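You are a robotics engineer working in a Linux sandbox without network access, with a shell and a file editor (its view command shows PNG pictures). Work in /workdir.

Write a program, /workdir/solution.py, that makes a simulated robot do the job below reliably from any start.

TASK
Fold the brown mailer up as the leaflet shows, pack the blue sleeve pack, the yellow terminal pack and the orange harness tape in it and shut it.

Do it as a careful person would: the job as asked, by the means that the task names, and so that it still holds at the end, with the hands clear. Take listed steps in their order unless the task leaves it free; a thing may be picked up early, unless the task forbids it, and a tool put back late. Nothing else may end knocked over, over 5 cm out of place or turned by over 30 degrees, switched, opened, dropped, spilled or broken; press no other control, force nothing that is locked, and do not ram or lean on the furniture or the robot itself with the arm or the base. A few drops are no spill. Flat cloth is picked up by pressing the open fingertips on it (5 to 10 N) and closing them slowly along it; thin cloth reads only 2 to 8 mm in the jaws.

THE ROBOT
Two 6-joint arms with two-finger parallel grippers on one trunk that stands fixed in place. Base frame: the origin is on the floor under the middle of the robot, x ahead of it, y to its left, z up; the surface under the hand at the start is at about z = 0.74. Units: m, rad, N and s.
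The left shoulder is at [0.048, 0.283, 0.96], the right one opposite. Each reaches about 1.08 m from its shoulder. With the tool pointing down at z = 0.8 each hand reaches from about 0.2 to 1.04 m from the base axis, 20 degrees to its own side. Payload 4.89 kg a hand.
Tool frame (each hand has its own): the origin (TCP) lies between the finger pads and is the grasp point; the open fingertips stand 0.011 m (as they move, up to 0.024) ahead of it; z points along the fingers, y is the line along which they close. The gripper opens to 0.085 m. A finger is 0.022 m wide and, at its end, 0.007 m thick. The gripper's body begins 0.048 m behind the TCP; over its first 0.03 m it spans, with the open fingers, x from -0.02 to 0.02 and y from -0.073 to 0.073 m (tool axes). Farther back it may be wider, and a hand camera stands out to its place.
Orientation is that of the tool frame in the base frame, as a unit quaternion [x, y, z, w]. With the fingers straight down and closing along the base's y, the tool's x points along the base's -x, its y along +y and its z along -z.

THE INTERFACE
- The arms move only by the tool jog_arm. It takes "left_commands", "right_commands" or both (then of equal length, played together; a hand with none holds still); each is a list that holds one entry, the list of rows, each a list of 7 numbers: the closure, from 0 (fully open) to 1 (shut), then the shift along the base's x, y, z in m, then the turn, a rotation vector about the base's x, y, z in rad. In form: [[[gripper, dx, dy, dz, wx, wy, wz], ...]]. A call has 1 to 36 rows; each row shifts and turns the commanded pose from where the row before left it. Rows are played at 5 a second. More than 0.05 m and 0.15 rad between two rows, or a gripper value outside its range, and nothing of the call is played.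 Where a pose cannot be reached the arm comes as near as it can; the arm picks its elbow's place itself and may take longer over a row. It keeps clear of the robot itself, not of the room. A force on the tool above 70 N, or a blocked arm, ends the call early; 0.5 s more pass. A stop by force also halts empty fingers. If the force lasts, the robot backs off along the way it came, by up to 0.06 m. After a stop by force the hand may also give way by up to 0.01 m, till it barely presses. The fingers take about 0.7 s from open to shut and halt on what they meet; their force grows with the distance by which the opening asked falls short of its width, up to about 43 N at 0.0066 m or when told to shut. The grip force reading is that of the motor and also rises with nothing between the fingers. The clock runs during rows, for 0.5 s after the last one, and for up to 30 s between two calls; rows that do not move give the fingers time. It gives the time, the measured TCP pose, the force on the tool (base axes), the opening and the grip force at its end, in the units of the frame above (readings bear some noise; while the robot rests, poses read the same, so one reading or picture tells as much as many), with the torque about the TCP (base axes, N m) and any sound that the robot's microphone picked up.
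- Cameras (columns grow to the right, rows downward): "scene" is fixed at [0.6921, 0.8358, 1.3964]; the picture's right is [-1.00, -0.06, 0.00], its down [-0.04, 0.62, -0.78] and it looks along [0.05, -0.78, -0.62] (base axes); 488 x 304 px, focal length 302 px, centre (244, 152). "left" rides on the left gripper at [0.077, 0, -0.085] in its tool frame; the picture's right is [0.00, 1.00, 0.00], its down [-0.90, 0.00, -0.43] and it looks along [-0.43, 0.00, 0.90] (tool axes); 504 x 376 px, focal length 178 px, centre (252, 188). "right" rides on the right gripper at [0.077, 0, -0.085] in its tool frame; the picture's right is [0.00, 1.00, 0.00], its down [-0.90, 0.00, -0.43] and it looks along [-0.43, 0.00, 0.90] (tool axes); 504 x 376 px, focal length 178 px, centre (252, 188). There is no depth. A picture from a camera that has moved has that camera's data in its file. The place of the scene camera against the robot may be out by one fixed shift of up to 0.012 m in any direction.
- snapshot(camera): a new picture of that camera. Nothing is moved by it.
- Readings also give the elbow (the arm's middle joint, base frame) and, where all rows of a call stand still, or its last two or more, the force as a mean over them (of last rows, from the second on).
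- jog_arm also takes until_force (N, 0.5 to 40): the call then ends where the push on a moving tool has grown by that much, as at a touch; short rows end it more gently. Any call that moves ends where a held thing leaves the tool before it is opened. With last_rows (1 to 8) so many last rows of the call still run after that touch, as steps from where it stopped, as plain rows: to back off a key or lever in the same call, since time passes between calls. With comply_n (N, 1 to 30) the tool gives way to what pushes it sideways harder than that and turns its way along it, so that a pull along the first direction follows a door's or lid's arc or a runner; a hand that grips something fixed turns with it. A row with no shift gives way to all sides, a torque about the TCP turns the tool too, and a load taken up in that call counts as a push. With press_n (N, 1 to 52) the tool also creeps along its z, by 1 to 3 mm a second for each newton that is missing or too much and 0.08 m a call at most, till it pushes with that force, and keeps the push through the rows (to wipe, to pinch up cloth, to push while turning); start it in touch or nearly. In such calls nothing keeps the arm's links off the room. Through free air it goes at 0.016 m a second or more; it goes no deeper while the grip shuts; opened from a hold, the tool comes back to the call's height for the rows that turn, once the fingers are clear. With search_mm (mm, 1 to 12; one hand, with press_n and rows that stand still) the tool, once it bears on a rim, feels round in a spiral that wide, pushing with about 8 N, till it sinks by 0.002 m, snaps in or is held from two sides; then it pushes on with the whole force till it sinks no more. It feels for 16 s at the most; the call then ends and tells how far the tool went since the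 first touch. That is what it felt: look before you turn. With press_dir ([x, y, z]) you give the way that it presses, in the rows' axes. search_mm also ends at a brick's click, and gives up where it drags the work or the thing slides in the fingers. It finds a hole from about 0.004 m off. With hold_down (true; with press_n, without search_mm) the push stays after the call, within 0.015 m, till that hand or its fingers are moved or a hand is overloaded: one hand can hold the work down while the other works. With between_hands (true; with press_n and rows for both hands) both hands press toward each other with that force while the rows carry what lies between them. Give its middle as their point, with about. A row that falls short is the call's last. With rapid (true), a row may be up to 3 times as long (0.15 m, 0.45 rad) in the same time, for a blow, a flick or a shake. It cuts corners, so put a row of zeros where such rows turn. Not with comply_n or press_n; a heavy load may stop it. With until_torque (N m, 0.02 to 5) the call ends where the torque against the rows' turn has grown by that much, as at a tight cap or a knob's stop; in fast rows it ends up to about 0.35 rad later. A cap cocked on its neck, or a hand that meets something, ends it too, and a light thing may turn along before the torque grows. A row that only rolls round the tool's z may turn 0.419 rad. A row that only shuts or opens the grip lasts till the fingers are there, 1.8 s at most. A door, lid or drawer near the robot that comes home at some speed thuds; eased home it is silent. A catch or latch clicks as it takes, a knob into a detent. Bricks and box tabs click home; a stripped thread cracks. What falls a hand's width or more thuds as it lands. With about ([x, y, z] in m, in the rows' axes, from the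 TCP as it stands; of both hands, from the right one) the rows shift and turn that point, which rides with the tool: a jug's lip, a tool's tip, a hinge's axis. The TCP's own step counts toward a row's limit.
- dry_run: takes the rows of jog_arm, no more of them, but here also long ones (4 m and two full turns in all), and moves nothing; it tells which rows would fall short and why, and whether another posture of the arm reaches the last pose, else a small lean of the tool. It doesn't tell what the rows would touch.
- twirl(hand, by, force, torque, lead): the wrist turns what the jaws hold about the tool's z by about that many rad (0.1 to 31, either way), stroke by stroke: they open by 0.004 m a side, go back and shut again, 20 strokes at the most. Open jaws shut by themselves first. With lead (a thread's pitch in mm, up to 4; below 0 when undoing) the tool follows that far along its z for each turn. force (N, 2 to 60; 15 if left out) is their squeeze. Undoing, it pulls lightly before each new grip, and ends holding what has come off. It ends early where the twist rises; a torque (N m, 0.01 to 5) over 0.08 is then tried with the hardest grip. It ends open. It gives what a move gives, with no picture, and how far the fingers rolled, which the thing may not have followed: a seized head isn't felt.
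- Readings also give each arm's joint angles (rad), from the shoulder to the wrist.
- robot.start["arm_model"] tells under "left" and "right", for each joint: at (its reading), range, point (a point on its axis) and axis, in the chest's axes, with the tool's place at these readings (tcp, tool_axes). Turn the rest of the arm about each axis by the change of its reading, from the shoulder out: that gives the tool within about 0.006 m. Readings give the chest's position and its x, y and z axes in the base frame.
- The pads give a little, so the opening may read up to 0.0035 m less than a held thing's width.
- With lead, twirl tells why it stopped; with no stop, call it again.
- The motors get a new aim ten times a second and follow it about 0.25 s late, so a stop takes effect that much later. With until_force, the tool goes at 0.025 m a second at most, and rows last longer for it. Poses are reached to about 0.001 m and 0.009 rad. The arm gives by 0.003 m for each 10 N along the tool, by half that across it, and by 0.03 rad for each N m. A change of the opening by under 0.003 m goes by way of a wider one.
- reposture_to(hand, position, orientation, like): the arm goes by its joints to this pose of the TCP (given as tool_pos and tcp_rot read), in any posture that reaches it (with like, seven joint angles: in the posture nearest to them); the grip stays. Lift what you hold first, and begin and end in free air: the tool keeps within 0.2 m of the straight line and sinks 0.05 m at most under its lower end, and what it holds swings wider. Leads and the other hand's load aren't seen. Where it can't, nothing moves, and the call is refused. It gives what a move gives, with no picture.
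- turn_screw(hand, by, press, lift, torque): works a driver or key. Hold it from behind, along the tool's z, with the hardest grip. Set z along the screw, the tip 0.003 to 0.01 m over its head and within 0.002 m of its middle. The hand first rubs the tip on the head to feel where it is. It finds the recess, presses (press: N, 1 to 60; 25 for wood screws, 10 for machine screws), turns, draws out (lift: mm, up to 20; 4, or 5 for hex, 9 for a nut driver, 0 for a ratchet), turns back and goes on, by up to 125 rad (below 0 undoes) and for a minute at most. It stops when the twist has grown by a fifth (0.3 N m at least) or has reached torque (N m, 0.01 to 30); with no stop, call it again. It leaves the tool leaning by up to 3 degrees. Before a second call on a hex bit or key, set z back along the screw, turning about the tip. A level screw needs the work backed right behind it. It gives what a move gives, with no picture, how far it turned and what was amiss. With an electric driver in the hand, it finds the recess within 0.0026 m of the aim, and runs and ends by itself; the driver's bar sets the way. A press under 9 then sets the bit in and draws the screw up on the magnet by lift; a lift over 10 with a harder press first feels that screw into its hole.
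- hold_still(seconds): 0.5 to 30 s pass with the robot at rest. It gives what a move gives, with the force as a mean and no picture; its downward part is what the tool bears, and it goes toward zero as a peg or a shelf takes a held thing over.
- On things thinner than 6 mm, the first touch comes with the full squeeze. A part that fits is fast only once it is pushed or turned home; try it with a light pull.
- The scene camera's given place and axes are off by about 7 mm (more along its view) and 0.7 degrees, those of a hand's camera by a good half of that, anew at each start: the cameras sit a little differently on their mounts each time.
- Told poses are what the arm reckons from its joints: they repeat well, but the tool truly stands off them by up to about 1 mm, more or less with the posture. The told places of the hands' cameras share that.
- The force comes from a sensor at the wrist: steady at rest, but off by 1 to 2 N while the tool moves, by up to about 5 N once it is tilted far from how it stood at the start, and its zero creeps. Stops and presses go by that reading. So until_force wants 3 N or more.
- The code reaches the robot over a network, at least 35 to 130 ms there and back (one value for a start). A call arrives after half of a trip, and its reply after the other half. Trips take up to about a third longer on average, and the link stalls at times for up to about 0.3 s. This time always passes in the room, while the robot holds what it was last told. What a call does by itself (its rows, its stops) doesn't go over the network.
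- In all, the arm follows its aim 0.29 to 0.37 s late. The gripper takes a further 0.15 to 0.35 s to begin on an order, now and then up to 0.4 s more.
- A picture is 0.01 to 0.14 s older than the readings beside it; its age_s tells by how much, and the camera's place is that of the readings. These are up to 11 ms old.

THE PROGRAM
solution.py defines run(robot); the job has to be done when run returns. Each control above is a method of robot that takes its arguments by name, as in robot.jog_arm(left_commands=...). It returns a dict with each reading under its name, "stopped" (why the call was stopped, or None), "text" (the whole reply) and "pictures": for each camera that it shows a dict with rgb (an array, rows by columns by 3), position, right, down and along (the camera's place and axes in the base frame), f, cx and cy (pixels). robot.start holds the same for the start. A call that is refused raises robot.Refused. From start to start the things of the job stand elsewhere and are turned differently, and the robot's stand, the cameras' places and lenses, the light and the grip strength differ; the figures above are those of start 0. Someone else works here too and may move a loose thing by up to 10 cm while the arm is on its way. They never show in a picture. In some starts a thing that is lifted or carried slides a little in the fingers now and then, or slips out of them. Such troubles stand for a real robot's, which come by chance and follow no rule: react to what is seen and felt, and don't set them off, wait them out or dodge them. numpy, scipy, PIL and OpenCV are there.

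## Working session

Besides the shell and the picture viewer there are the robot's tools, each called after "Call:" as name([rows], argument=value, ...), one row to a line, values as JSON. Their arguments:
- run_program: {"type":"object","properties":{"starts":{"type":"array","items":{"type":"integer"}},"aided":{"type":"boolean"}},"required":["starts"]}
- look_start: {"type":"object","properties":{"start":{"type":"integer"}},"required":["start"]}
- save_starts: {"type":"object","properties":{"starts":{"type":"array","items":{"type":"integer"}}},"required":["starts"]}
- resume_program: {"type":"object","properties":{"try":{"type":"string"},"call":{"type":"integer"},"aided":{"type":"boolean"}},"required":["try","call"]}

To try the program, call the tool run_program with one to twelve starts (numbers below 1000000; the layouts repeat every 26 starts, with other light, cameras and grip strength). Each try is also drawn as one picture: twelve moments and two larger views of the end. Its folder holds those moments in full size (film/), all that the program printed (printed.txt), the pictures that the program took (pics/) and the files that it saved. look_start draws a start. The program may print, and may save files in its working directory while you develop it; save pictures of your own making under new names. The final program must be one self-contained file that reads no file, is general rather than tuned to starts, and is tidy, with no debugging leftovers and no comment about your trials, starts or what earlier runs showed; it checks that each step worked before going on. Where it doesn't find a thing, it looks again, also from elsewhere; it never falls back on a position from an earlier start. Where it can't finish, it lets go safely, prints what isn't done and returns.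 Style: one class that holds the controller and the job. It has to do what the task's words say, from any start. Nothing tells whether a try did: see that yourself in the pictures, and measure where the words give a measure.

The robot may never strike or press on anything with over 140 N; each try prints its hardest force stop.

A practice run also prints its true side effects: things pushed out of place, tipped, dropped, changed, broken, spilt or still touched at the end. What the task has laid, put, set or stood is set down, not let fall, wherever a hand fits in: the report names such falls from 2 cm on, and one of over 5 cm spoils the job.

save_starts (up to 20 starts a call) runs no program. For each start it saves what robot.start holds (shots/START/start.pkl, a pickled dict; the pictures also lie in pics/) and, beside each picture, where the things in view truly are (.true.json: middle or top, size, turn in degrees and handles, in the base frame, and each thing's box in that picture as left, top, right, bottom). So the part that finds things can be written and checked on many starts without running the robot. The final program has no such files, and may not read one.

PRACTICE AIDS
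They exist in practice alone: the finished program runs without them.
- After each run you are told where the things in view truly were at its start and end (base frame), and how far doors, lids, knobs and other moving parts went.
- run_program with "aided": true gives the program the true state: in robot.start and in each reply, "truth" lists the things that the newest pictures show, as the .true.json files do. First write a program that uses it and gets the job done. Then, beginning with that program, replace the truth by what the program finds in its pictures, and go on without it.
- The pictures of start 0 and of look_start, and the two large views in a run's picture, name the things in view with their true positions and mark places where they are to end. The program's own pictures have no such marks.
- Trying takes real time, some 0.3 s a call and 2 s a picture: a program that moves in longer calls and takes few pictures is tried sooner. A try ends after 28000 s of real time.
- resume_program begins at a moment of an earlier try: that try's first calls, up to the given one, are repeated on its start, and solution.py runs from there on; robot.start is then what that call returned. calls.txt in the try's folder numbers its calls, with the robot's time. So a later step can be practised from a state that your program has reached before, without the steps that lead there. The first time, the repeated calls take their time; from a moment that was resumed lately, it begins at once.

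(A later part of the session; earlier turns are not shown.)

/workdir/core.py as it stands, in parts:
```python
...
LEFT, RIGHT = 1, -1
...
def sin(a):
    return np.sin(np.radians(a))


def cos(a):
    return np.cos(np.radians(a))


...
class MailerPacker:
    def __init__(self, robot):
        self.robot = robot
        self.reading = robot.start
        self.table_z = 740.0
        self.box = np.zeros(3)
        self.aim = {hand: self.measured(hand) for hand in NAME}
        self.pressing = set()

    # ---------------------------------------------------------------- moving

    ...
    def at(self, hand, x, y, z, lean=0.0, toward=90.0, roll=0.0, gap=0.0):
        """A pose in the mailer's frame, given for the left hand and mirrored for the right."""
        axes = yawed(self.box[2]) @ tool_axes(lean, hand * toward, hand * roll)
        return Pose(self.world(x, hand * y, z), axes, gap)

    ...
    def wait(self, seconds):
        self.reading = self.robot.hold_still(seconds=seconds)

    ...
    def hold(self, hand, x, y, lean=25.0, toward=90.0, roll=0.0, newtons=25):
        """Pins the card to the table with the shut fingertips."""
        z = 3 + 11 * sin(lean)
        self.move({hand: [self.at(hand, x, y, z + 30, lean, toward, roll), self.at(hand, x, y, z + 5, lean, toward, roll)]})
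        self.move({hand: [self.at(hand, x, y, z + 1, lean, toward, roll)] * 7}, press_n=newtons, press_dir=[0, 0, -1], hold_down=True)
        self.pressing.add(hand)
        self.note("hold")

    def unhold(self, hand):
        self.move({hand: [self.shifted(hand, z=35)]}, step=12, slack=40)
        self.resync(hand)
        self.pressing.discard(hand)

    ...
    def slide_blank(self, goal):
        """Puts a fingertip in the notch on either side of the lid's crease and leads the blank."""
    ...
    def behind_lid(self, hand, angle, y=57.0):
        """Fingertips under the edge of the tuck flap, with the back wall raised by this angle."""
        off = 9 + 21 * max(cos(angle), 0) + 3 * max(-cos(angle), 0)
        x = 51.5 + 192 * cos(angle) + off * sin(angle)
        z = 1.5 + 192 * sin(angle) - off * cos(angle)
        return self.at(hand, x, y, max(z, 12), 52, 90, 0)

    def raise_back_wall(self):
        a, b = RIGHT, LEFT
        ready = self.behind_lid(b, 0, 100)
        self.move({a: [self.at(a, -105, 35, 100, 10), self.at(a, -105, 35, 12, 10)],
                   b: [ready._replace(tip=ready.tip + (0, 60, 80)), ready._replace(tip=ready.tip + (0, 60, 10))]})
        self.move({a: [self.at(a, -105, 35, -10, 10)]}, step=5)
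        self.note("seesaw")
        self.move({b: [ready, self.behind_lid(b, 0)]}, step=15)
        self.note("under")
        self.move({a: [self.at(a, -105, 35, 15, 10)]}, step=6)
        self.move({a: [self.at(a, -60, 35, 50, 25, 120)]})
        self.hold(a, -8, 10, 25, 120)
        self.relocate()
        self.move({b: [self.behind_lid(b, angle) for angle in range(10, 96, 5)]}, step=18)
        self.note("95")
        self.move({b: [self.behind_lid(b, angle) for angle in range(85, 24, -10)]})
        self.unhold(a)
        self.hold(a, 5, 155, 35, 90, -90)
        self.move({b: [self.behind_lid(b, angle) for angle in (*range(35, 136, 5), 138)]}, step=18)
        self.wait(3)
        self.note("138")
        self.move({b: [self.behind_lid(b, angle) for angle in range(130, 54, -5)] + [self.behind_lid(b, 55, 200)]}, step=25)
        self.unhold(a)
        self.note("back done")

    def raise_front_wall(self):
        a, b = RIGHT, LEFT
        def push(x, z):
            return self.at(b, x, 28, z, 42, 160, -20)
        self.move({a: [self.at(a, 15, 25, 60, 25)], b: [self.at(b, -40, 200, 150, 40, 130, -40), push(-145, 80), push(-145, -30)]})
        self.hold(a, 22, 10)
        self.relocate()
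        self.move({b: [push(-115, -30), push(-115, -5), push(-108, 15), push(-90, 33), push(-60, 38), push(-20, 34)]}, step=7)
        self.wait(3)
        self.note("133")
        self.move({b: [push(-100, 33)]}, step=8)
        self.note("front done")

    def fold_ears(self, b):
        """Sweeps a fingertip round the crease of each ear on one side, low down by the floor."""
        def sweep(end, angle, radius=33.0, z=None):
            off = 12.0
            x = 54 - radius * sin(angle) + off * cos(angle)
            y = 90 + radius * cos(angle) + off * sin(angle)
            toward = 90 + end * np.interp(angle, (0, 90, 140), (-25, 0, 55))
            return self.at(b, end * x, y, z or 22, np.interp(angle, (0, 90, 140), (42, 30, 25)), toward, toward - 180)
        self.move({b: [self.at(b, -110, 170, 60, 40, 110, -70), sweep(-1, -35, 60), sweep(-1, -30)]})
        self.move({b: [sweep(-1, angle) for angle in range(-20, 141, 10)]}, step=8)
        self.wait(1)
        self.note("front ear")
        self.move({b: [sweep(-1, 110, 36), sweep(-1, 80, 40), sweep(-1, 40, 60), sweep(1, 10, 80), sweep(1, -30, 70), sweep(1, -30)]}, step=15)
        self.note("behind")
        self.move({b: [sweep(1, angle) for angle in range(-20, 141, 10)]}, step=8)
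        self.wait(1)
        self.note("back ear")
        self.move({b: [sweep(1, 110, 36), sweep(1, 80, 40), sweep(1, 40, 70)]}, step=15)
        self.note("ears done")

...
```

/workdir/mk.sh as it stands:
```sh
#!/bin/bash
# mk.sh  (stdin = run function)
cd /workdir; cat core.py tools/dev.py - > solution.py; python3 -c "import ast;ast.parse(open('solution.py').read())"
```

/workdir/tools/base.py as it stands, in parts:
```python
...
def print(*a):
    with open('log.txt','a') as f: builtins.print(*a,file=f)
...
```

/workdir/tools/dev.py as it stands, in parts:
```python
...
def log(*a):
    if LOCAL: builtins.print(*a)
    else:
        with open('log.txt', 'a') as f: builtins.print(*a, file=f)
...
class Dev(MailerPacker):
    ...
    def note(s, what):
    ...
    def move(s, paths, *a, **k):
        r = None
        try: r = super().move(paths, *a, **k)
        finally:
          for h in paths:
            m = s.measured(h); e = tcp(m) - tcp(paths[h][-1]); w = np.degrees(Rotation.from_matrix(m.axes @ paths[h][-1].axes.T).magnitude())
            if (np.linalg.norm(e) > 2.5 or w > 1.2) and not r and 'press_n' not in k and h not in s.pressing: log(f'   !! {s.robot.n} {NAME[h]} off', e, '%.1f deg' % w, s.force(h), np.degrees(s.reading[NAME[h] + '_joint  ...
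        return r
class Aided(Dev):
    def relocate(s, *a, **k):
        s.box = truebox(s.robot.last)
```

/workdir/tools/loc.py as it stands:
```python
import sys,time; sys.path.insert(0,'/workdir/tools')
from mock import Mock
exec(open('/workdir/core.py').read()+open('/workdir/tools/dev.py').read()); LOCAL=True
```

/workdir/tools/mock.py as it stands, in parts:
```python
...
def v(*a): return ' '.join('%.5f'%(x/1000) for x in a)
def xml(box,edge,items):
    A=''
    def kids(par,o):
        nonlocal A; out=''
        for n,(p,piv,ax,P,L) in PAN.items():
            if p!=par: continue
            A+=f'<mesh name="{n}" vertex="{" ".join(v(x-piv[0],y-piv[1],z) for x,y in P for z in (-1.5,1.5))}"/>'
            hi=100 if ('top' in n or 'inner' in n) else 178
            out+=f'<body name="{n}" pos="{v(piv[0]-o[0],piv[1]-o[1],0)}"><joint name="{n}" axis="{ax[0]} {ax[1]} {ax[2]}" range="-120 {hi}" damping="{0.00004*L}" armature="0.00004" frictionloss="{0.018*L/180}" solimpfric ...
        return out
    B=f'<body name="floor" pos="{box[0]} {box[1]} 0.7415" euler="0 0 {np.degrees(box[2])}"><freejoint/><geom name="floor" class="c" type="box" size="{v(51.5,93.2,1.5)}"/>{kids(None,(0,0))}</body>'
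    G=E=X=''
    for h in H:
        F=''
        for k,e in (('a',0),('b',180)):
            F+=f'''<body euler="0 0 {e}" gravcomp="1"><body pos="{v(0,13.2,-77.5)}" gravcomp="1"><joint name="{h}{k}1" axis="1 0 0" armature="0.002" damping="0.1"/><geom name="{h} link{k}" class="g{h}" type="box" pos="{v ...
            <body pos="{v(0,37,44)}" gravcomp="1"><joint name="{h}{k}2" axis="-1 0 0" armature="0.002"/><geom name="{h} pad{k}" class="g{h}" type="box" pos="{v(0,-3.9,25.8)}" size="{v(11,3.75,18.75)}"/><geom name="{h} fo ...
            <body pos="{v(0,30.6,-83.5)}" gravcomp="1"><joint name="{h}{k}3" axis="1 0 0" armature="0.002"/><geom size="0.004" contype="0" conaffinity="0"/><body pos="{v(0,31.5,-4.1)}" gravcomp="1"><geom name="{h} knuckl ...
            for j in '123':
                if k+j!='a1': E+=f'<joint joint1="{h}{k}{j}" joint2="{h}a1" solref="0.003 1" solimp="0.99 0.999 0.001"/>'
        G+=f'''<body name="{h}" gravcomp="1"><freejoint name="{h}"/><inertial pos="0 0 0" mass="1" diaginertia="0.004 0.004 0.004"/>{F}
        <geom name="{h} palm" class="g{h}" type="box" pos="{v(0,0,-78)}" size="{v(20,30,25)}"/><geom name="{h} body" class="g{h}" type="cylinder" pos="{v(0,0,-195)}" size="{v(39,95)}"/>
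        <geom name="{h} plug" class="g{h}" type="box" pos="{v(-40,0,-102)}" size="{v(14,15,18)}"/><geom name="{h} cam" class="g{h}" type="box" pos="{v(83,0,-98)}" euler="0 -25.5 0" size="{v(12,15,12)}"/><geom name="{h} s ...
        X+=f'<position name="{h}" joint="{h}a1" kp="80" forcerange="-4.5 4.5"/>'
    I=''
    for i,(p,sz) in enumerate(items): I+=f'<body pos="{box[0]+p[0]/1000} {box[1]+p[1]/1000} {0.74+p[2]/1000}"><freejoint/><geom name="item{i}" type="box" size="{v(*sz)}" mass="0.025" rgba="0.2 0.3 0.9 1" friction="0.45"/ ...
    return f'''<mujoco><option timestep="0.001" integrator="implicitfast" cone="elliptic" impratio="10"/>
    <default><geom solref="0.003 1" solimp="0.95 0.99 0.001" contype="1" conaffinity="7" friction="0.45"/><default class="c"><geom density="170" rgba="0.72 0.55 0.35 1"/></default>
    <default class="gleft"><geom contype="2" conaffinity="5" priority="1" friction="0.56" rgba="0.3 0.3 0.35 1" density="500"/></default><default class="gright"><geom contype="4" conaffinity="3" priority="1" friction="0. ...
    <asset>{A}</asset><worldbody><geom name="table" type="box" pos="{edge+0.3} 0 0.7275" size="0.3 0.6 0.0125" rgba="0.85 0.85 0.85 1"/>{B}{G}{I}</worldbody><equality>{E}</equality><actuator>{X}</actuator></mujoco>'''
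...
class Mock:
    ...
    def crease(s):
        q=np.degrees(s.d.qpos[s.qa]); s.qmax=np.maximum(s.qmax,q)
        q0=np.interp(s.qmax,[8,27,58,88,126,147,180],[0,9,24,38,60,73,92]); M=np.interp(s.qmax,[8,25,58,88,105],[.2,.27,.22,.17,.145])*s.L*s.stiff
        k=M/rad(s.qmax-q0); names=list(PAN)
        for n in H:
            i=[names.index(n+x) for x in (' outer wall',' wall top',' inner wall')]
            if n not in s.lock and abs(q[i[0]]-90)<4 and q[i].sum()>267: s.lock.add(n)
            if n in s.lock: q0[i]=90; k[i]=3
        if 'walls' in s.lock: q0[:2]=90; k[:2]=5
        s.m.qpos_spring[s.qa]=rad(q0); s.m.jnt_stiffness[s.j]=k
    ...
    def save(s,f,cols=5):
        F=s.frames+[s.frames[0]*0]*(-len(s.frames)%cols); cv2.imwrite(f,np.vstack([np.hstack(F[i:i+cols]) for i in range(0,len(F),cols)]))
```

View /workdir/v/a.png

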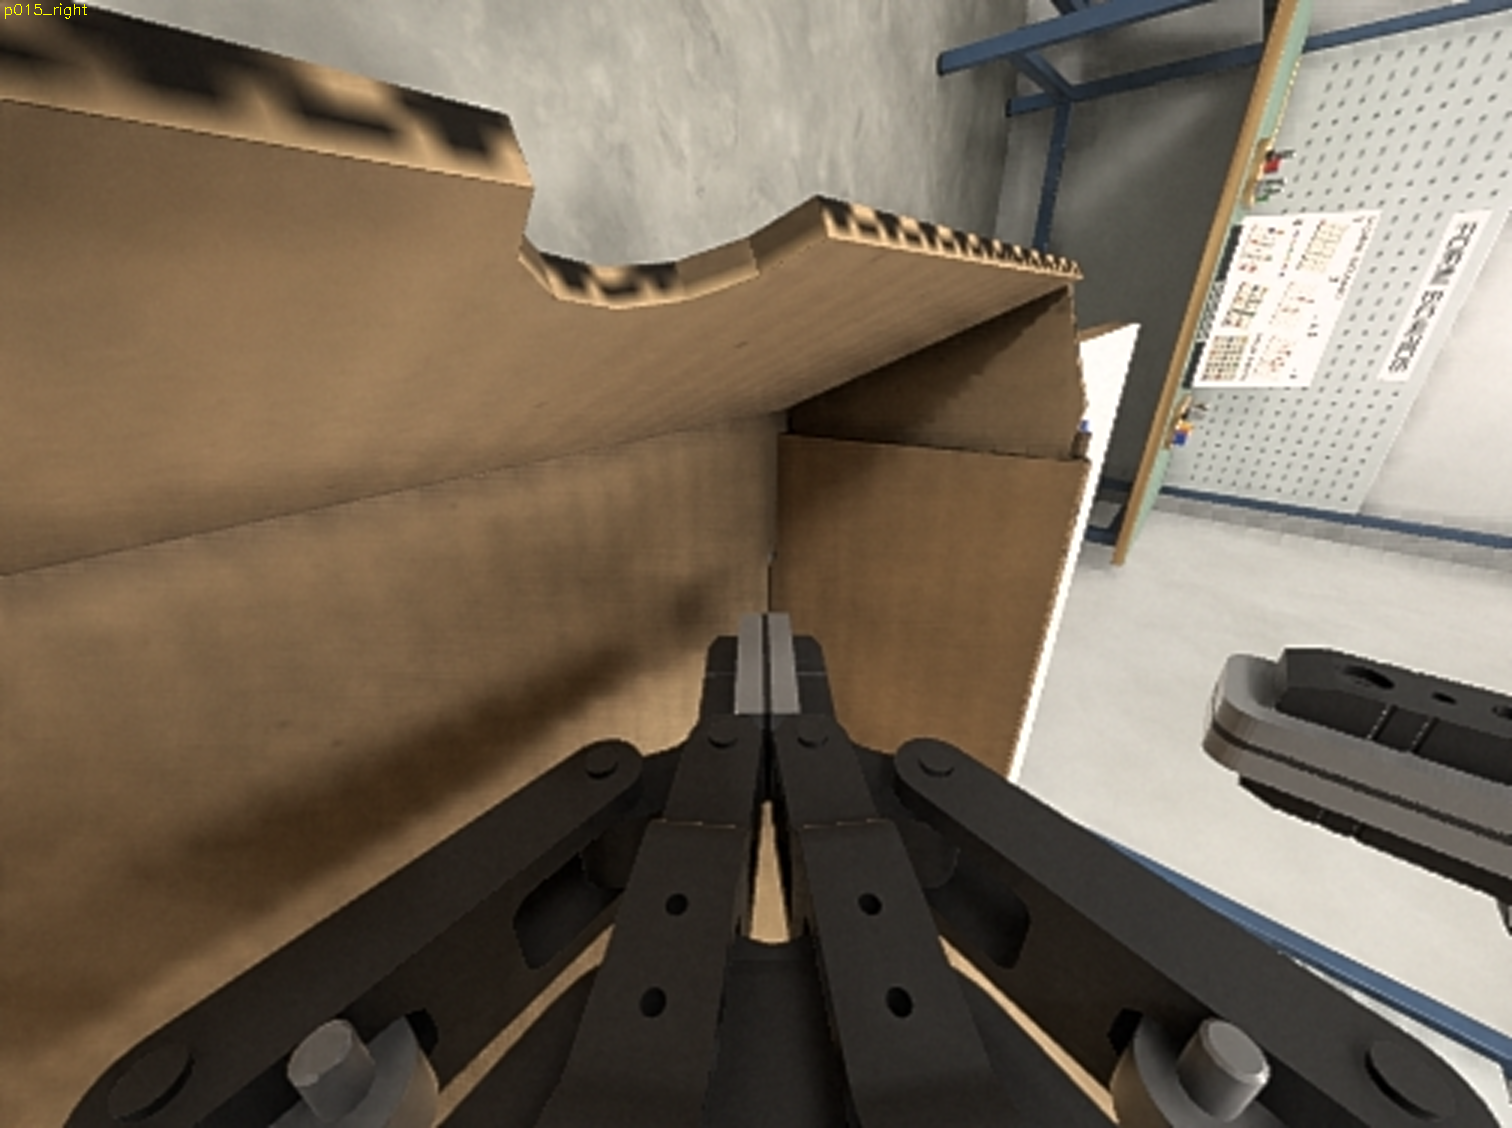

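```bash
cd /workdir; ./mk.sh <<'E'
def run(robot):
    j=Aided(robot); j.relocate(); b=LEFT; a=RIGHT; j.fine=('liw','low','lwt'); j.note('start')
    j.snaps={k:('right',) for k in ('rel','pressed','rel2')}
    try:
        j.move({b:[j.at(b,-8,79.5,100)]*4+[j.at(b,-8,79.5,79)]})
        for f in (4,8,15):
            j.move({b:[j.aim[b]]*8},press_n=f); j.note('press')
        j.unhold(b); j.note('pressed')
        def push(x,z): return j.at(b,x,60,z,42,160,-20)
        j.move({b:[j.at(b,-8,90,140),j.at(b,-130,90,140)]}); j.note('away')
        j.move({b:[push(-130,110),push(-100,50)]}); j.note('front')
        for x in (-80,-74,-68,-64,-61,-59):
            j.move({b:[push(x,50)]*2},step=3); j.note('x%d'%x)
        j.move({b:[push(-100,50)]*3},step=5); j.note('rel')
        j.move({b:[push(-130,130),j.at(b,0,250,150,50),j.behind_lid(b,55,200),j.behind_lid(b,55)]})
        for x in (70,80,88,92,96,100,105):
            j.move({b:[j.behind_lid(b,x)]*2},step=8); j.note('a%d'%x)
        j.move({b:[j.behind_lid(b,x) for x in (90,80,70,55)]},step=8); j.note('rel2')
    except Failed as e: log(e); j.note('failed')
E
```

```text
(no output)
```

Call:
resume_program(try="011_start17", call=55, aided=true)

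```text
start 17: the program ran to its end; ended at 196 s after 26 calls; force stops 0; side effects: kit box is still touched; picture: runs/014_start17/film.png
truly, at the start (base frame, m): brown mailer middle [0.696, -0.021, 0.741], turned -89.0 degrees; blue sleeve pack middle [0.676, 0.415, 0.748], turned 129.0 degrees; brown mailer inside top [0.7, -0.02, 0.743], turned -89.0 degrees; yellow terminal pack middle [0.832, -0.243, 0.748], turned 36.0 degrees; orange harness tape middle [0.677, -0.351, 0.748], turned 63.0 degrees; brown mailer left inner wall middle [0.692, 0.185, 0.741], turned to -0.0 degrees (shut 90.0, open 0.0); brown mailer right inner wall middle [0.7, -0.226, 0.741], turned to -0.0 degrees (shut 90.0, open 0.0); brown mailer left wall top middle [0.693, 0.147, 0.741], turned to -0.0 degrees (shut 90.0, open 0.0); brown mailer left outer wall middle [0.693, 0.108, 0.741], turned to -0.0 degrees (shut 90.0, open 0.0); brown mailer right wall top middle [0.699, -0.188, 0.741], turned to -0.0 degrees (shut 90.0, open 0.0); brown mailer left front ear middle [0.608, 0.09, 0.741], turned to -0.0 degrees (shut 90.0, open 0.0); brown mailer left back ear middle [0.779, 0.094, 0.741], turned to 0.0 degrees (shut 90.0, open 0.0); brown mailer right outer wall middle [0.698, -0.149, 0.741], turned to -0.0 degrees (shut 90.0, open 0.0); brown mailer right front ear middle [0.613, -0.135, 0.741], turned to -0.0 degrees (shut 90.0, open 0.0); brown mailer left lid wing middle [0.865, 0.091, 0.741], turned to 0.0 degrees (shut 90.0, open 0.0); brown mailer right back ear middle [0.784, -0.132, 0.741], turned to 0.0 degrees (shut 90.0, open 0.0)
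truly, at the end (base frame, m): brown mailer middle [0.606, -0.025, 0.741], turned -76.0 degrees; blue sleeve pack middle [0.676, 0.415, 0.748], turned 129.0 degrees; brown mailer inside top [0.61, -0.024, 0.743], turned -76.0 degrees; yellow terminal pack middle [0.832, -0.243, 0.748], turned 36.0 degrees; orange harness tape middle [0.677, -0.351, 0.748], turned 63.0 degrees; brown mailer back wall middle [0.665, -0.01, 0.776], turned to 74.7 degrees (shut 90.0, open 0.0); brown mailer front wall middle [0.548, -0.039, 0.776], turned to 75.4 degrees (shut 90.0, open 0.0); brown mailer right back ear middle [0.691, -0.12, 0.774], turned to -0.0 degrees (shut 90.0, open 0.0); brown mailer right outer wall middle [0.636, -0.15, 0.742], turned to 0.1 degrees (shut 90.0, open 0.0); brown mailer lid middle [0.675, -0.008, 0.86], turned to 15.2 degrees (shut 90.0, open 0.0); brown mailer right front ear middle [0.574, -0.148, 0.774], turned to 0.0 degrees (shut 90.0, open 0.0); brown mailer left back ear middle [0.622, 0.079, 0.78], turned to 72.8 degrees (shut 90.0, open 0.0); brown mailer left front ear middle [0.546, 0.06, 0.78], turned to 73.9 degrees (shut 90.0, open 0.0); brown mailer tuck flap middle [0.668, -0.01, 0.941], turned to 12.2 degrees (shut 90.0, open 0.0); brown mailer right lid wing middle [0.7, -0.113, 0.859], turned to 0.0 degrees (shut 90.0, open 0.0); brown mailer left outer wall middle [0.578, 0.091, 0.766], turned to 44.0 degrees (shut 90.0, open 0.0)
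truly, parts that move: brown mailer left inner wall turns from 90 (shut) to 0 (open) degrees: -0 at the start, -0 to 109.1 on the way, 64.3 at the end; brown mailer right inner wall turns from 90 (shut) to 0 (open) degrees: -0 at the start, -0 to -0 on the way, -0 at the end; brown mailer left wall top turns from 90 (shut) to 0 (open) degrees: -0 at the start, -0 to 82.9 on the way, 46.2 at the end; brown mailer left outer wall turns from 90 (shut) to 0 (open) degrees: -0 at the start, -0 to 89.7 on the way, 44 at the end; brown mailer right wall top turns from 90 (shut) to 0 (open) degrees: -0 at the start, -0 to -0 on the way, -0 at the end; brown mailer left front ear turns from 90 (shut) to 0 (open) degrees: -0 at the start, -0 to 89.4 on the way, 73.9 at the end; brown mailer left back ear turns from 90 (shut) to 0 (open) degrees: 0 at the start, 0 to 89.4 on the way, 72.8 at the end; brown mailer right outer wall turns from 90 (shut) to 0 (open) degrees: -0 at the start, -0 to 0.2 on the way, 0.1 at the end
```

```bash
cd /workdir; cat $(ls -d runs/* | tail -1)/log.txt
```

```text
[0] start: L(-8,90,109 g30.4 F0,0,-1) R(22,-10,2 g0.0 F-0,-1,25) bw=64 fw=66 lbe=89 lfe=89 liw=109.0 low=89.6 lwt=69.7 | d 0.0,0.0,0.0 
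[2] press: L(-8,80,70 g0.0 F-2,-1,6) R(22,-10,2 g0.0 F-0,-0,25) bw=64 fw=66 lbe=89 lfe=89 liw=108.9 low=89.6 lwt=69.8 | d 0.0,0.0,0.0 
[3] press: L(-8,80,70 g0.0 F-2,-0,8) R(23,-10,2 g0.0 F0,-1,25) bw=64 fw=66 lbe=89 lfe=89 liw=108.8 low=89.6 lwt=69.8 | d 0.0,0.0,0.0 
[4] press: L(-8,80,69 g0.0 F-4,0,14) R(23,-10,2 g0.0 F0,-0,24) bw=64 fw=66 lbe=89 lfe=89 liw=108.7 low=89.6 lwt=69.9 | d 0.0,0.0,0.0 
   !! 5 left off [-0.1  0.5 -6.7] 0.2 deg [ 0.5 -0.1 -0.5] [ 22.  30.   0.  95. 125.  90.  21.]
[6] pressed: L(-8,80,98 g0.0 F0,-0,-0) R(23,-10,2 g0.0 F-0,-1,25) bw=64 fw=66 lbe=89 lfe=89 liw=108.8 low=89.6 lwt=69.8 | d 0.0,0.0,0.0 
[7] away: L(-130,90,139 g0.0 F1,0,-0) R(23,-10,2 g0.0 F-0,-1,25) bw=64 fw=66 lbe=89 lfe=89 liw=108.8 low=89.6 lwt=69.8 | d 0.0,0.0,0.0 
[8] front: L(-100,60,50 g0.0 F-0,0,-3) R(23,-10,2 g0.0 F-0,-0,26) bw=64 fw=66 lbe=89 lfe=89 liw=108.8 low=89.6 lwt=69.8 | d 0.0,0.0,0.0 
[9] x-80: L(-79,60,49 g0.0 F-1,0,-4) R(23,-10,2 g0.0 F1,-1,25) bw=64 fw=73 lbe=73 lfe=74 liw=64.8 low=51.3 lwt=46.2 | d 0.0,0.0,0.0 
[10] x-74: L(-73,60,50 g0.0 F-2,1,-3) R(23,-10,2 g0.0 F1,-1,25) bw=64 fw=78 lbe=73 lfe=75 liw=64.8 low=46.0 lwt=46.2 | d 0.0,0.0,0.0 
[11] x-68: L(-68,60,50 g0.0 F-2,0,-2) R(23,-10,2 g0.0 F1,-1,25) bw=64 fw=84 lbe=73 lfe=80 liw=64.7 low=44.3 lwt=46.2 | d 0.0,0.0,0.0 
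[12] x-64: L(-64,60,50 g0.0 F-2,0,-2) R(23,-10,2 g0.0 F1,-1,25) bw=64 fw=88 lbe=73 lfe=84 liw=64.7 low=44.1 lwt=46.2 | d 0.0,0.0,0.0 
[13] x-61: L(-61,60,50 g0.0 F-2,-0,-4) R(23,-10,2 g0.0 F1,-1,25) bw=64 fw=91 lbe=73 lfe=87 liw=64.7 low=44.1 lwt=46.2 | d 0.0,0.0,0.0 
[14] x-59: L(-59,60,50 g0.0 F-4,0,-3) R(23,-10,2 g0.0 F1,-1,25) bw=64 fw=93 lbe=73 lfe=88 liw=64.7 low=44.1 lwt=46.2 | d 0.0,0.0,0.0 
[16] rel: L(-100,59,50 g0.0 F-0,-0,-3) R(23,-10,2 g0.0 F1,-1,25) bw=64 fw=76 lbe=73 lfe=74 liw=64.7 low=44.1 lwt=46.2 | d 0.0,0.0,0.0 
[18] a70: L(133,56,176 g0.0 F1,-2,-0) R(23,-10,2 g0.0 F1,-1,25) bw=70 fw=76 lbe=73 lfe=74 low=44.1 | d 0.0,0.0,0.0 
[19] a80: L(98,56,188 g0.0 F2,-2,-1) R(23,-10,2 g0.0 F-1,-2,25) bw=73 fw=76 lbe=73 lfe=74 low=44.1 l=10 tf=4 | d 0.0,0.0,0.0 
   !! 20 left off [ 2.8 -0.9 -0.1] 0.4 deg [ 8.7 -2.5 -1.7] [  4.  31.   0.  95. 129.  38.   3.]
[20] a88: L(71,56,193 g0.0 F9,-2,-2) R(21,-10,2 g0.0 F-8,-0,24) bw=72 fw=76 lbe=73 lfe=74 low=44.1 l=21 tf=12 | d -0.8,-0.2,1.5 
   !! 21 left off [ 2.5 -1.1  0.9] 0.4 deg [ 7.6 -3.1 -0.1] [  4.  30.   0.  98. 130.  38.   3.]
[21] a92: L(56,56,195 g0.0 F8,-3,-0) R(21,-10,2 g0.0 F-9,-1,26) bw=71 fw=76 lbe=73 lfe=74 low=44.2 l=27 tf=15 | d -1.6,-1.0,4.6 
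   !! 22 left off [ 2.6 -1.   1.9] 0.4 deg [ 9.2 -3.   0.7] [  4.  28.   0. 100. 131.  38.   4.]
[22] a96: L(43,56,195 g0.0 F9,-3,1) R(21,-11,2 g0.0 F-9,-1,25) bw=71 fw=76 lbe=73 lfe=74 low=44.2 l=29 tf=27 | d -1.2,-1.4,6.0 
   !! 23 left off [ 3.2 -1.   2.6] 0.4 deg [10.  -3.6  5.1] [  4.  27.   0. 102. 132.  38.   4.]
[23] a100: L(31,56,195 g0.0 F10,-4,5) R(22,-10,2 g0.0 F-8,-0,24) bw=72 fw=76 lbe=73 lfe=74 low=44.2 l=30 tf=28 | d -0.2,-2.0,9.9 
   !! 24 left off [ 3.5 -1.5  4.4] 0.7 deg [11.3 -5.2  7. ] [  4.  25.   0. 105. 134.  38.   4.]
[24] a105: L(15,56,194 g0.0 F11,-5,7) R(23,-10,2 g0.0 F-6,-1,25) bw=74 fw=75 lbe=73 lfe=74 low=44.2 l=32 tf=26 | d 1.0,-2.4,15.2 
[26] rel2: L(179,56,147 g0.0 F-0,-2,0) R(23,-10,2 g0.0 F1,2,26) bw=75 fw=75 lbe=73 lfe=74 low=44.0 l=15 tf=12 | d 0.8,-2.4,15.5 
```

```bash
cd /workdir; python3 - <<'E'
s=open('core.py').read()
a=s.index("    def raise_back_wall"); b=s.index("    def fold_ears")
s=s[:a]+'''    def raise_back_wall(self):
        a, b = RIGHT, LEFT
        def on_wall(angle):
            return self.at(b, 51.5 + 58 * cos(angle) + 4 * sin(angle), -20, 1.5 + 58 * sin(angle) - 4 * cos(angle), 30, 55, -90)
        ready = self.behind_lid(b, 0, 100)
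        self.move({a: [self.at(a, -105, 35, 100, 10), self.at(a, -105, 35, 12, 10)],
                   b: [ready._replace(tip=ready.tip + (0, 60, 80)), ready._replace(tip=ready.tip + (0, 60, 10))]})
        self.move({a: [self.at(a, -105, 35, -12, 10)]}, step=5)
        self.note("seesaw")
        self.move({b: [ready, self.behind_lid(b, 0)]}, step=15)
        self.move({a: [self.at(a, -105, 35, 15, 10)]}, step=6)
        self.move({a: [self.at(a, -60, 35, 50, 25, 130)]})
        self.hold(a, 10, 10, 25, 130)
        self.move({b: [self.behind_lid(b, angle) for angle in (*range(10, 81, 5), *range(70, 19, -10))]}, step=25)
        self.unhold(a)
        self.relocate()
        self.hold(a, 15, 153, 35, 90, -90, 35)
        self.move({b: [self.behind_lid(b, angle) for angle in range(25, 131, 5)] + [on_wall(130)]}, step=18)
        self.note("slid down")
        for angle in (140, 150, 155, self.over):
            self.move({b: [on_wall(angle)] * 2}, step=4)
            self.note("at %d" % angle)
        self.wait(3)
        self.note("held")
        self.move({b: [on_wall(angle) for angle in range(150, 119, -10)]
                   + [self.at(b, 90, 20, 70, 40, 45, -90), self.at(b, 110, 220, 110, 40, 80, -60)]}, step=15)
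        self.note("back done")

    def raise_front_wall(self):
        b = LEFT
        def push(x, z):
            return self.at(b, x, -60, z, 42, 150, -30)
        def on_wall(angle):
            return push(-51.5 - 54 * cos(angle) - 5 * sin(angle), 1.5 + 54 * sin(angle) - 5 * cos(angle))
        self.relocate()
        self.move({b: [self.at(b, -60, 220, 110, 40, 130, -40), push(-145, 80), push(-145, -30)]})
        self.move({b: [push(-115, -30), push(-115, -5), push(-108, 15), push(-90, 33)] + [on_wall(angle) for angle in range(80, 131, 10)]}, step=7)
        self.note("130")
        for angle in (140, 150, 155, self.over):
            self.move({b: [on_wall(angle)] * 2}, step=4)
            self.note("at %d" % angle)
        self.wait(3)
        self.note("held")
        self.move({b: [on_wall(angle) for angle in range(150, 49, -10)]}, step=10)
        self.note("front done")

'''+s[b:]
s=s.replace("        self.pressing = set()\n","        self.pressing = set()\n        self.over = 160\n")
open('core.py','w').write(s)
s=open('tools/mock.py').read()
s=s.replace('''pos="{v(0,-3.9,25.8)}" size="{v(11,3.75,18.75)}"''','''pos="{v(0,-5.4,25.8)}" size="{v(11,2.25,18.75)}"''').replace('''pos="{v(0,1.5,14)}" size="{v(7,3,22)}"''','''pos="{v(0,0.7,15)}" size="{v(7,3.8,23.5)}"''')
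s=s.replace("[0,9,24,38,60,73,92]","[0,9,24,38,62,80,104]")
open('tools/mock.py','w').write(s)
E
cat > t1.py <<'E'
exec(open('/workdir/tools/loc.py').read())
r=Mock(box=(0.58,0,0),edge=.555); j=Aided(r); j.relocate(); t=time.time()
try:
    j.raise_back_wall(); j.raise_front_wall()
except Failed as e: print(e)
r.save('v/a.png'); print(time.time()-t,r.t)
E
python3 t1.py | cut -c1-260
```

```text
[2] seesaw: L(244,160,22 g0.0 F0,0,-0) R(-105,-35,-12 g0.0 F-0,0,1)  | d -0.8,-0.0,-0.0 t12
       | front wall/R pada 1
[7] hold: L(244,57,12 g0.0 F0,1,-1) R(9,-11,6 g0.0 F2,1,25) bw=8 l=6 | d -0.3,-0.1,-0.1 
       | front wall/R pada 1, L follb/tuck flap 1, floor/R pada 25
[11] hold: L(242,58,40 g0.0 F0,0,0) R(15,-155,9 g0.0 F0,2,35) bw=29 | d -1.7,-1.3,0.6 
       | floor/R pada 25, L follb/tuck flap 2, L pada/tuck flap 1, R outer wall/R pada 14, R outer wall/R padb 14
[13] slid down: L(18,-20,49 g0.0 F2,-0,2) R(15,-155,9 g0.0 F-0,0,35) bw=125 | d -9.3,-2.0,3.2 
       | R outer wall/R pada 16, R outer wall/R padb 16, L heelb/tuck flap 0, L follb/tuck flap 1, L pada/tuck flap 1, L padb/tuck flap 2, L padb/lid 1, L pada/lid 2, back wall/L pada 5
[14] at 140: L(10,-20,43 g0.0 F3,-1,5) R(15,-155,9 g0.0 F-0,0,35) bw=134 lbe=-2 rbe=-3 | d -9.8,-2.0,3.4 
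       | back wall/L pada 6, L back ear/L outer wall 11, R back ear/R outer wall 11, R outer wall/R pada 9, R outer wall/R padb 9
   !! 15 left off [2.  0.5 4.6] 0.1 deg [ 7.2 -1.4 14.7] [ 18.  41.   0.  90. 121.  62. -75.]
[15] at 150: L(5,-19,39 g0.0 F7,-1,15) R(15,-155,9 g0.0 F-1,1,35) bw=141 lbe=-7 rbe=-7 | d -11.4,-2.0,3.9 
       | back wall/L pada 17, L back ear/L outer wall 24, R back ear/R outer wall 24, R outer wall/R pada 10, R outer wall/R padb 10
   !! 16 left off [2.8 0.9 6.7] 0.0 deg [ 9.8 -1.1 21.4] [ 18.  41.   0.  91. 122.  62. -75.]
[16] at 155: L(3,-19,36 g0.0 F10,-1,21) R(15,-155,9 g0.0 F-1,1,35) bw=143 lbe=-9 rbe=-9 | d -12.6,-2.1,4.3 
       | back wall/L pada 24, L back ear/L outer wall 26, R back ear/R outer wall 26, R outer wall/R pada 9, R outer wall/R padb 9
   !! 17 left off [3.5 1.3 8.7] 0.0 deg [12.3 -1.1 27.7] [ 18.  41.   0.  91. 123.  62. -75.]
[17] at 160: L(2,-19,34 g0.0 F12,-1,28) R(15,-155,9 g0.0 F-1,1,35) bw=146 lbe=-12 rbe=-12 | d -13.5,-2.1,4.5 
       | back wall/L pada 30, L back ear/L outer wall 28, R back ear/R outer wall 28, R outer wall/R pada 10, R outer wall/R padb 10
[18] held: L(2,-19,34 g0.0 F12,-0,27) R(15,-155,9 g0.0 F-1,1,35) bw=145 lbe=-12 rbe=-12 | d -14.2,-2.2,4.7 
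       | back wall/L pada 30, L back ear/L outer wall 24, R back ear/R outer wall 24, R outer wall/R pada 10, R outer wall/R padb 10
[19] back done: L(110,220,110 g0.0 F0,0,0) R(15,-155,9 g0.0 F-0,1,35) bw=79 | d -15.3,-2.1,5.1 
       | back wall/L pada 11, L back ear/L outer wall 15, R back ear/R outer wall 15, R outer wall/R pada 17, R outer wall/R padb 17, back wall/L follb 1, R pada/R wall top 4
[21] 130: L(-21,-59,46 g0.0 F-3,2,-0) R(17,-155,9 g0.0 F3,2,35) bw=69 fw=101 rwt=6 | d 51.6,3.8,-17.0 t6
      llim=12 lz=38 lplate=12 | R outer wall/R pada 16, R outer wall/R padb 17, R pada/R wall top 18, front wall/L padb 7, R padb/R wall top 19, front wall/L knucklea 3, front wall/L pada 2, R front ear/R outer wall 1
[22] at 140: L(-14,-59,40 g0.0 F-3,2,0) R(17,-155,9 g0.0 F2,1,35) bw=74 fw=107 | d 54.6,4.1,-17.9 
       | front wall/L padb 5, R pada/R wall top 18, R padb/R wall top 18
[23] at 150: L(-8,-60,33 g0.0 F-3,1,1) R(17,-155,9 g0.0 F1,1,35) bw=75 fw=116 | d 55.7,4.0,-18.3 
       | front wall/L padb 4, R pada/R wall top 9, R padb/R wall top 9
[24] at 155: L(-5,-60,29 g0.0 F-3,1,2) R(17,-155,9 g0.0 F1,0,35) bw=75 fw=121 | d 56.6,3.8,-18.6 
       | front wall/L padb 3, R pada/R wall top 10, R padb/R wall top 10
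[25] at 160: L(-3,-60,25 g0.0 F-3,1,2) R(17,-155,9 g0.0 F1,0,35) bw=76 fw=126 | d 57.4,3.7,-18.9 
       | front wall/L padb 5, R pada/R wall top 9, R padb/R wall top 9, L front ear/L outer wall 0
[26] held: L(-3,-60,25 g0.0 F-3,1,2) R(17,-155,9 g0.0 F1,0,35) bw=76 fw=126 | d 58.1,3.6,-19.1 
       | front wall/L padb 3, R pada/R wall top 9, R padb/R wall top 9
[27] front done: L(-90,-60,40 g0.0 F-0,-0,-0) R(17,-155,9 g0.0 F0,0,35) bw=74 fw=66 | d 59.7,3.3,-19.6 
       | front wall/L padb 3, R pada/R wall top 11, R padb/R wall top 11
16.535916566848755 61.60000000000403
```

```bash
cd /workdir; python3 - <<'E'
s=open('core.py').read()
s=s.replace('''        b = LEFT
        def push(x, z):
            return self.at(b, x, -60, z, 42, 150, -30)''','''        a, b = RIGHT, LEFT
        def push(x, z):
            return self.at(b, x, 28, z, 42, 160, -20)''')
s=s.replace('''        self.relocate()
        self.move({b: [self.at(b, -60, 220, 110, 40, 130, -40), push(-145, 80), push(-145, -30)]})
''','''        self.unhold(a)
        self.relocate()
        self.move({a: [self.at(a, -10, 120, 60, 25, 110, -60), self.at(a, 10, 10, 50, 25, 105)],
                   b: [self.at(b, -60, 220, 110, 40, 130, -40), push(-145, 80), push(-145, -30)]})
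        self.hold(a, 33, 0, 25, 105)
''')
open('core.py','w').write(s)
E
./mk.sh <<'E'
def run(robot):
    j=Aided(robot); j.relocate()
    j.snaps={k:('scene','right') for k in ('held','front done')}
    try:
        j.slide_blank(np.array([586,-21,0.])); j.relocate()
        j.raise_back_wall(); j.raise_front_wall()
    except Failed as e: log(e); j.note('failed')
E
```

```text
(no output)
```

Call:
run_program(starts=[17], aided=true)

```text
start 17: the program ran to its end; ended at 100 s after 42 calls; force stops 0; side effects: kit box is still touched; picture: runs/015_start17/film.png
truly, at the start (base frame, m): brown mailer middle [0.696, -0.021, 0.741], turned -89.0 degrees; blue sleeve pack middle [0.676, 0.415, 0.748], turned 129.0 degrees; brown mailer inside top [0.7, -0.02, 0.743], turned -89.0 degrees; yellow terminal pack middle [0.832, -0.243, 0.748], turned 36.0 degrees; orange harness tape middle [0.677, -0.351, 0.748], turned 63.0 degrees; brown mailer left inner wall middle [0.692, 0.185, 0.741], turned to -0.0 degrees (shut 90.0, open 0.0); brown mailer right inner wall middle [0.7, -0.226, 0.741], turned to -0.0 degrees (shut 90.0, open 0.0); brown mailer left wall top middle [0.693, 0.147, 0.741], turned to -0.0 degrees (shut 90.0, open 0.0); brown mailer left outer wall middle [0.693, 0.108, 0.741], turned to -0.0 degrees (shut 90.0, open 0.0); brown mailer right wall top middle [0.699, -0.188, 0.741], turned to -0.0 degrees (shut 90.0, open 0.0); brown mailer left front ear middle [0.608, 0.09, 0.741], turned to -0.0 degrees (shut 90.0, open 0.0); brown mailer left back ear middle [0.779, 0.094, 0.741], turned to 0.0 degrees (shut 90.0, open 0.0); brown mailer right outer wall middle [0.698, -0.149, 0.741], turned to -0.0 degrees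 (shut 90.0, open 0.0); brown mailer right front ear middle [0.613, -0.135, 0.741], turned to -0.0 degrees (shut 90.0, open 0.0); brown mailer left lid wing middle [0.865, 0.091, 0.741], turned to 0.0 degrees (shut 90.0, open 0.0); brown mailer right back ear middle [0.784, -0.132, 0.741], turned to 0.0 degrees (shut 90.0, open 0.0)
truly, at the end (base frame, m): brown mailer middle [0.605, 0.013, 0.741], turned -94.0 degrees; blue sleeve pack middle [0.676, 0.415, 0.748], turned 129.0 degrees; brown mailer inside top [0.609, 0.013, 0.743], turned -94.0 degrees; yellow terminal pack middle [0.832, -0.243, 0.748], turned 36.0 degrees; orange harness tape middle [0.677, -0.351, 0.748], turned 63.0 degrees; brown mailer back wall middle [0.663, 0.009, 0.776], turned to 78.5 degrees (shut 90.0, open 0.0); brown mailer front wall middle [0.518, 0.02, 0.741], turned to -0.7 degrees (shut 90.0, open 0.0); brown mailer right back ear middle [0.665, -0.102, 0.773], turned to -27.4 degrees (shut 90.0, open 0.0); brown mailer right outer wall middle [0.595, -0.116, 0.742], turned to 0.2 degrees (shut 90.0, open 0.0); brown mailer lid middle [0.677, 0.008, 0.861], turned to 3.9 degrees (shut 90.0, open 0.0); brown mailer right lid wing middle [0.666, -0.1, 0.86], turned to 5.4 degrees (shut 90.0, open 0.0); brown mailer left front ear middle [0.528, 0.132, 0.741], turned to 0.0 degrees (shut 90.0, open 0.0); brown mailer right front ear middle [0.511, -0.093, 0.741], turned to 0.0 degrees (shut 90.0, open 0.0); brown mailer right wall top middle [0.592, -0.154, 0.742], turned to 0.9 degrees (shut 90.0, open 0.0); brown mailer left back ear middle [0.683, 0.117, 0.772], turned to -31.9 degrees (shut 90.0, open 0.0); brown mailer left outer wall middle [0.614, 0.142, 0.742], turned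 to 0.0 degrees (shut 90.0, open 0.0)
truly, parts that move: brown mailer left inner wall turns from 90 (shut) to 0 (open) degrees: -0 at the start, -0 to -0 on the way, -0 at the end; brown mailer right inner wall turns from 90 (shut) to 0 (open) degrees: -0 at the start, -0 to -0 on the way, -0 at the end; brown mailer left wall top turns from 90 (shut) to 0 (open) degrees: -0 at the start, -0.1 to -0 on the way, -0.1 at the end; brown mailer left outer wall turns from 90 (shut) to 0 (open) degrees: -0 at the start, -0 to 0.2 on the way, 0 at the end; brown mailer right wall top turns from 90 (shut) to 0 (open) degrees: -0 at the start, -0 to 2 on the way, 0.9 at the end; brown mailer left front ear turns from 90 (shut) to 0 (open) degrees: -0 at the start, -0 to -0 on the way, 0 at the end; brown mailer left back ear turns from 90 (shut) to 0 (open) degrees: 0 at the start, -73.6 to 0 on the way, -31.9 at the end; brown mailer right outer wall turns from 90 (shut) to 0 (open) degrees: -0 at the start, -0.2 to 0.2 on the way, 0.2 at the end
```

```bash
cd /workdir; cat $(ls -d runs/* | tail -1)/log.txt
```

```text
   >> 2 stopped in row 9 (left hand): touch
   >> 3 stopped in row 9 (right hand): touch
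[3] touched: L(131,142,-1 g0.0 F-0,0,0) R(131,-141,-1 g0.0 F-0,0,1)  | d 0.0,0.0,0.0 
[4] caged: L(128,125,-0 g0.0 F-0,1,0) R(128,-125,-1 g0.0 F0,-0,1)  | d -0.1,0.1,0.1 
   !! 5 left off [0.3 0.3 3.1] 0.1 deg [2.6 0.8 5.8] [ 15.  46.   0.  82. 129.  90.  15.]
[5] slid: L(128,125,2 g0.0 F3,1,6) R(127,-125,-1 g0.0 F0,-0,0)  | d 7.4,6.0,-2.1 
[8] seesaw: L(241,161,22 g0.0 F0,-2,-0) R(-105,-36,-12 g0.0 F-0,-0,1)  | d -0.7,0.1,-0.1 t11
[13] hold: L(243,58,12 g0.0 F0,-1,-1) R(10,-11,5 g0.0 F-4,-4,26) bw=8 l=6 | d -1.0,-0.7,-1.2 
[17] hold: L(239,67,41 g0.0 F-0,-2,-1) R(16,-153,8 g0.0 F-7,-0,35) bw=27 rwt=2 | d -0.4,0.1,-0.2 
[19] slid down: L(17,-19,49 g0.0 F1,-0,3) R(16,-153,8 g0.0 F-6,0,34) bw=132 rwt=2 | d -0.6,-0.1,-0.0 
   !! 20 left off [2.3 1.3 1.7] 0.3 deg [ 4.8 -2.1  5. ] [ 18.  44.   0.  83. 116.  62. -78.]
[20] at 140: L(12,-19,43 g0.0 F5,-2,5) R(16,-153,8 g0.0 F-6,0,35) bw=138 lbe=-4 rbe=-4 rwt=2 | d -0.6,-0.1,-0.0 
   !! 21 left off [3.9 1.2 5.7] 0.6 deg [ 7.7 -2.4 12.3] [ 19.  43.   0.  84. 117.  62. -78.]
[21] at 150: L(7,-19,40 g0.0 F8,-2,12) R(16,-153,8 g0.0 F-5,-1,34) bw=143 lbe=-12 rbe=-12 rwt=2 | d -2.2,0.2,0.8 
   !! 22 left off [4.3 1.2 7.2] 0.5 deg [ 7.3 -2.7 15.9] [ 19.  43.   0.  85. 117.  62. -78.]
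[22] at 155: L(5,-19,37 g0.0 F7,-3,16) R(17,-153,8 g0.0 F-5,-0,34) bw=146 lbe=-20 rbe=-20 rwt=2 | d -2.2,0.2,0.8 
   !! 23 left off [3.7 0.9 7.4] 0.4 deg [12.8  1.7 31.6] [ 19.  44.   0.  85. 118.  62. -78.]
[23] at 160: L(2,-19,32 g0.0 F13,2,32) R(17,-153,7 g0.0 F-4,-1,34) bw=151 lbe=-33 rbe=-33 rwt=2 | d -2.5,0.2,0.9 
[26] held: L(-2,-19,24 g0.0 F6,2,13) R(16,-153,7 g0.0 F-5,-1,34) bw=161 lbe=-74 rbe=-74 rwt=2 | d -2.5,-0.0,1.1 
   !! 27 left off [-3.8 -0.1 -6.5] 0.8 deg [-0.4 -2.3 -0.2] [ -6.  39.   0.  85. 107.  53. -76.]
[27] back done: L(106,220,104 g0.0 F-0,-2,-0) R(17,-152,7 g0.0 F-5,-1,34) bw=95 lbe=-36 rbe=-36 rwt=2 | d -2.4,-0.2,1.0 
   !! 29 right off [ 2.3 -1.6 10.9] 2.1 deg [-1.  -8.7 21.2] [ 17.  32.   0. 110. 158.  71.  23.]
   !! 30 right off [-1.9  2.6 -9.1] 2.3 deg [ 0.4 -1.2  3.4] [ 16.  40.   0. 105. 158.  68.  21.]
[31] hold: L(-145,28,-30 g0.0 F-1,0,-3) R(32,0,3 g0.0 F-7,-2,24) bw=78 lbe=-32 l=4 rbe=-27 rlw=5 | d 13.4,27.4,-1.4 
[32] 130: L(-21,28,46 g0.0 F-1,1,-2) R(33,0,3 g0.0 F-5,0,26) bw=78 lbe=-32 l=4 rbe=-27 rlw=5 | d 14.2,27.4,-1.4 
[33] at 140: L(-14,28,40 g0.0 F-1,1,-2) R(33,0,3 g0.0 F-5,0,26) bw=78 lbe=-32 l=4 rbe=-27 rlw=5 | d 14.2,27.4,-1.4 
[34] at 150: L(-8,28,33 g0.0 F-1,0,-3) R(33,0,3 g0.0 F-5,0,25) bw=78 lbe=-32 l=4 rbe=-27 rlw=5 | d 14.2,27.4,-1.4 
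[35] at 155: L(-6,28,29 g0.0 F-1,0,-3) R(33,0,3 g0.0 F-4,1,25) bw=78 lbe=-32 l=4 rbe=-27 rlw=5 | d 14.4,27.4,-1.4 
[36] at 160: L(-3,28,24 g0.0 F-1,0,-3) R(33,0,3 g0.0 F-4,0,26) bw=78 lbe=-32 l=4 rbe=-27 rlw=5 | d 14.4,27.4,-1.4 
[39] held: L(-3,28,24 g0.0 F-1,0,-3) R(33,0,3 g0.0 F-4,0,26) bw=78 lbe=-32 l=4 rbe=-27 rlw=5 | d 14.6,27.4,-1.2 
[42] front done: L(-91,28,40 g0.0 F-0,0,-2) R(33,0,3 g0.0 F-4,0,26) bw=78 lbe=-32 l=4 rbe=-27 rlw=5 | d 14.6,27.4,-1.2 
```

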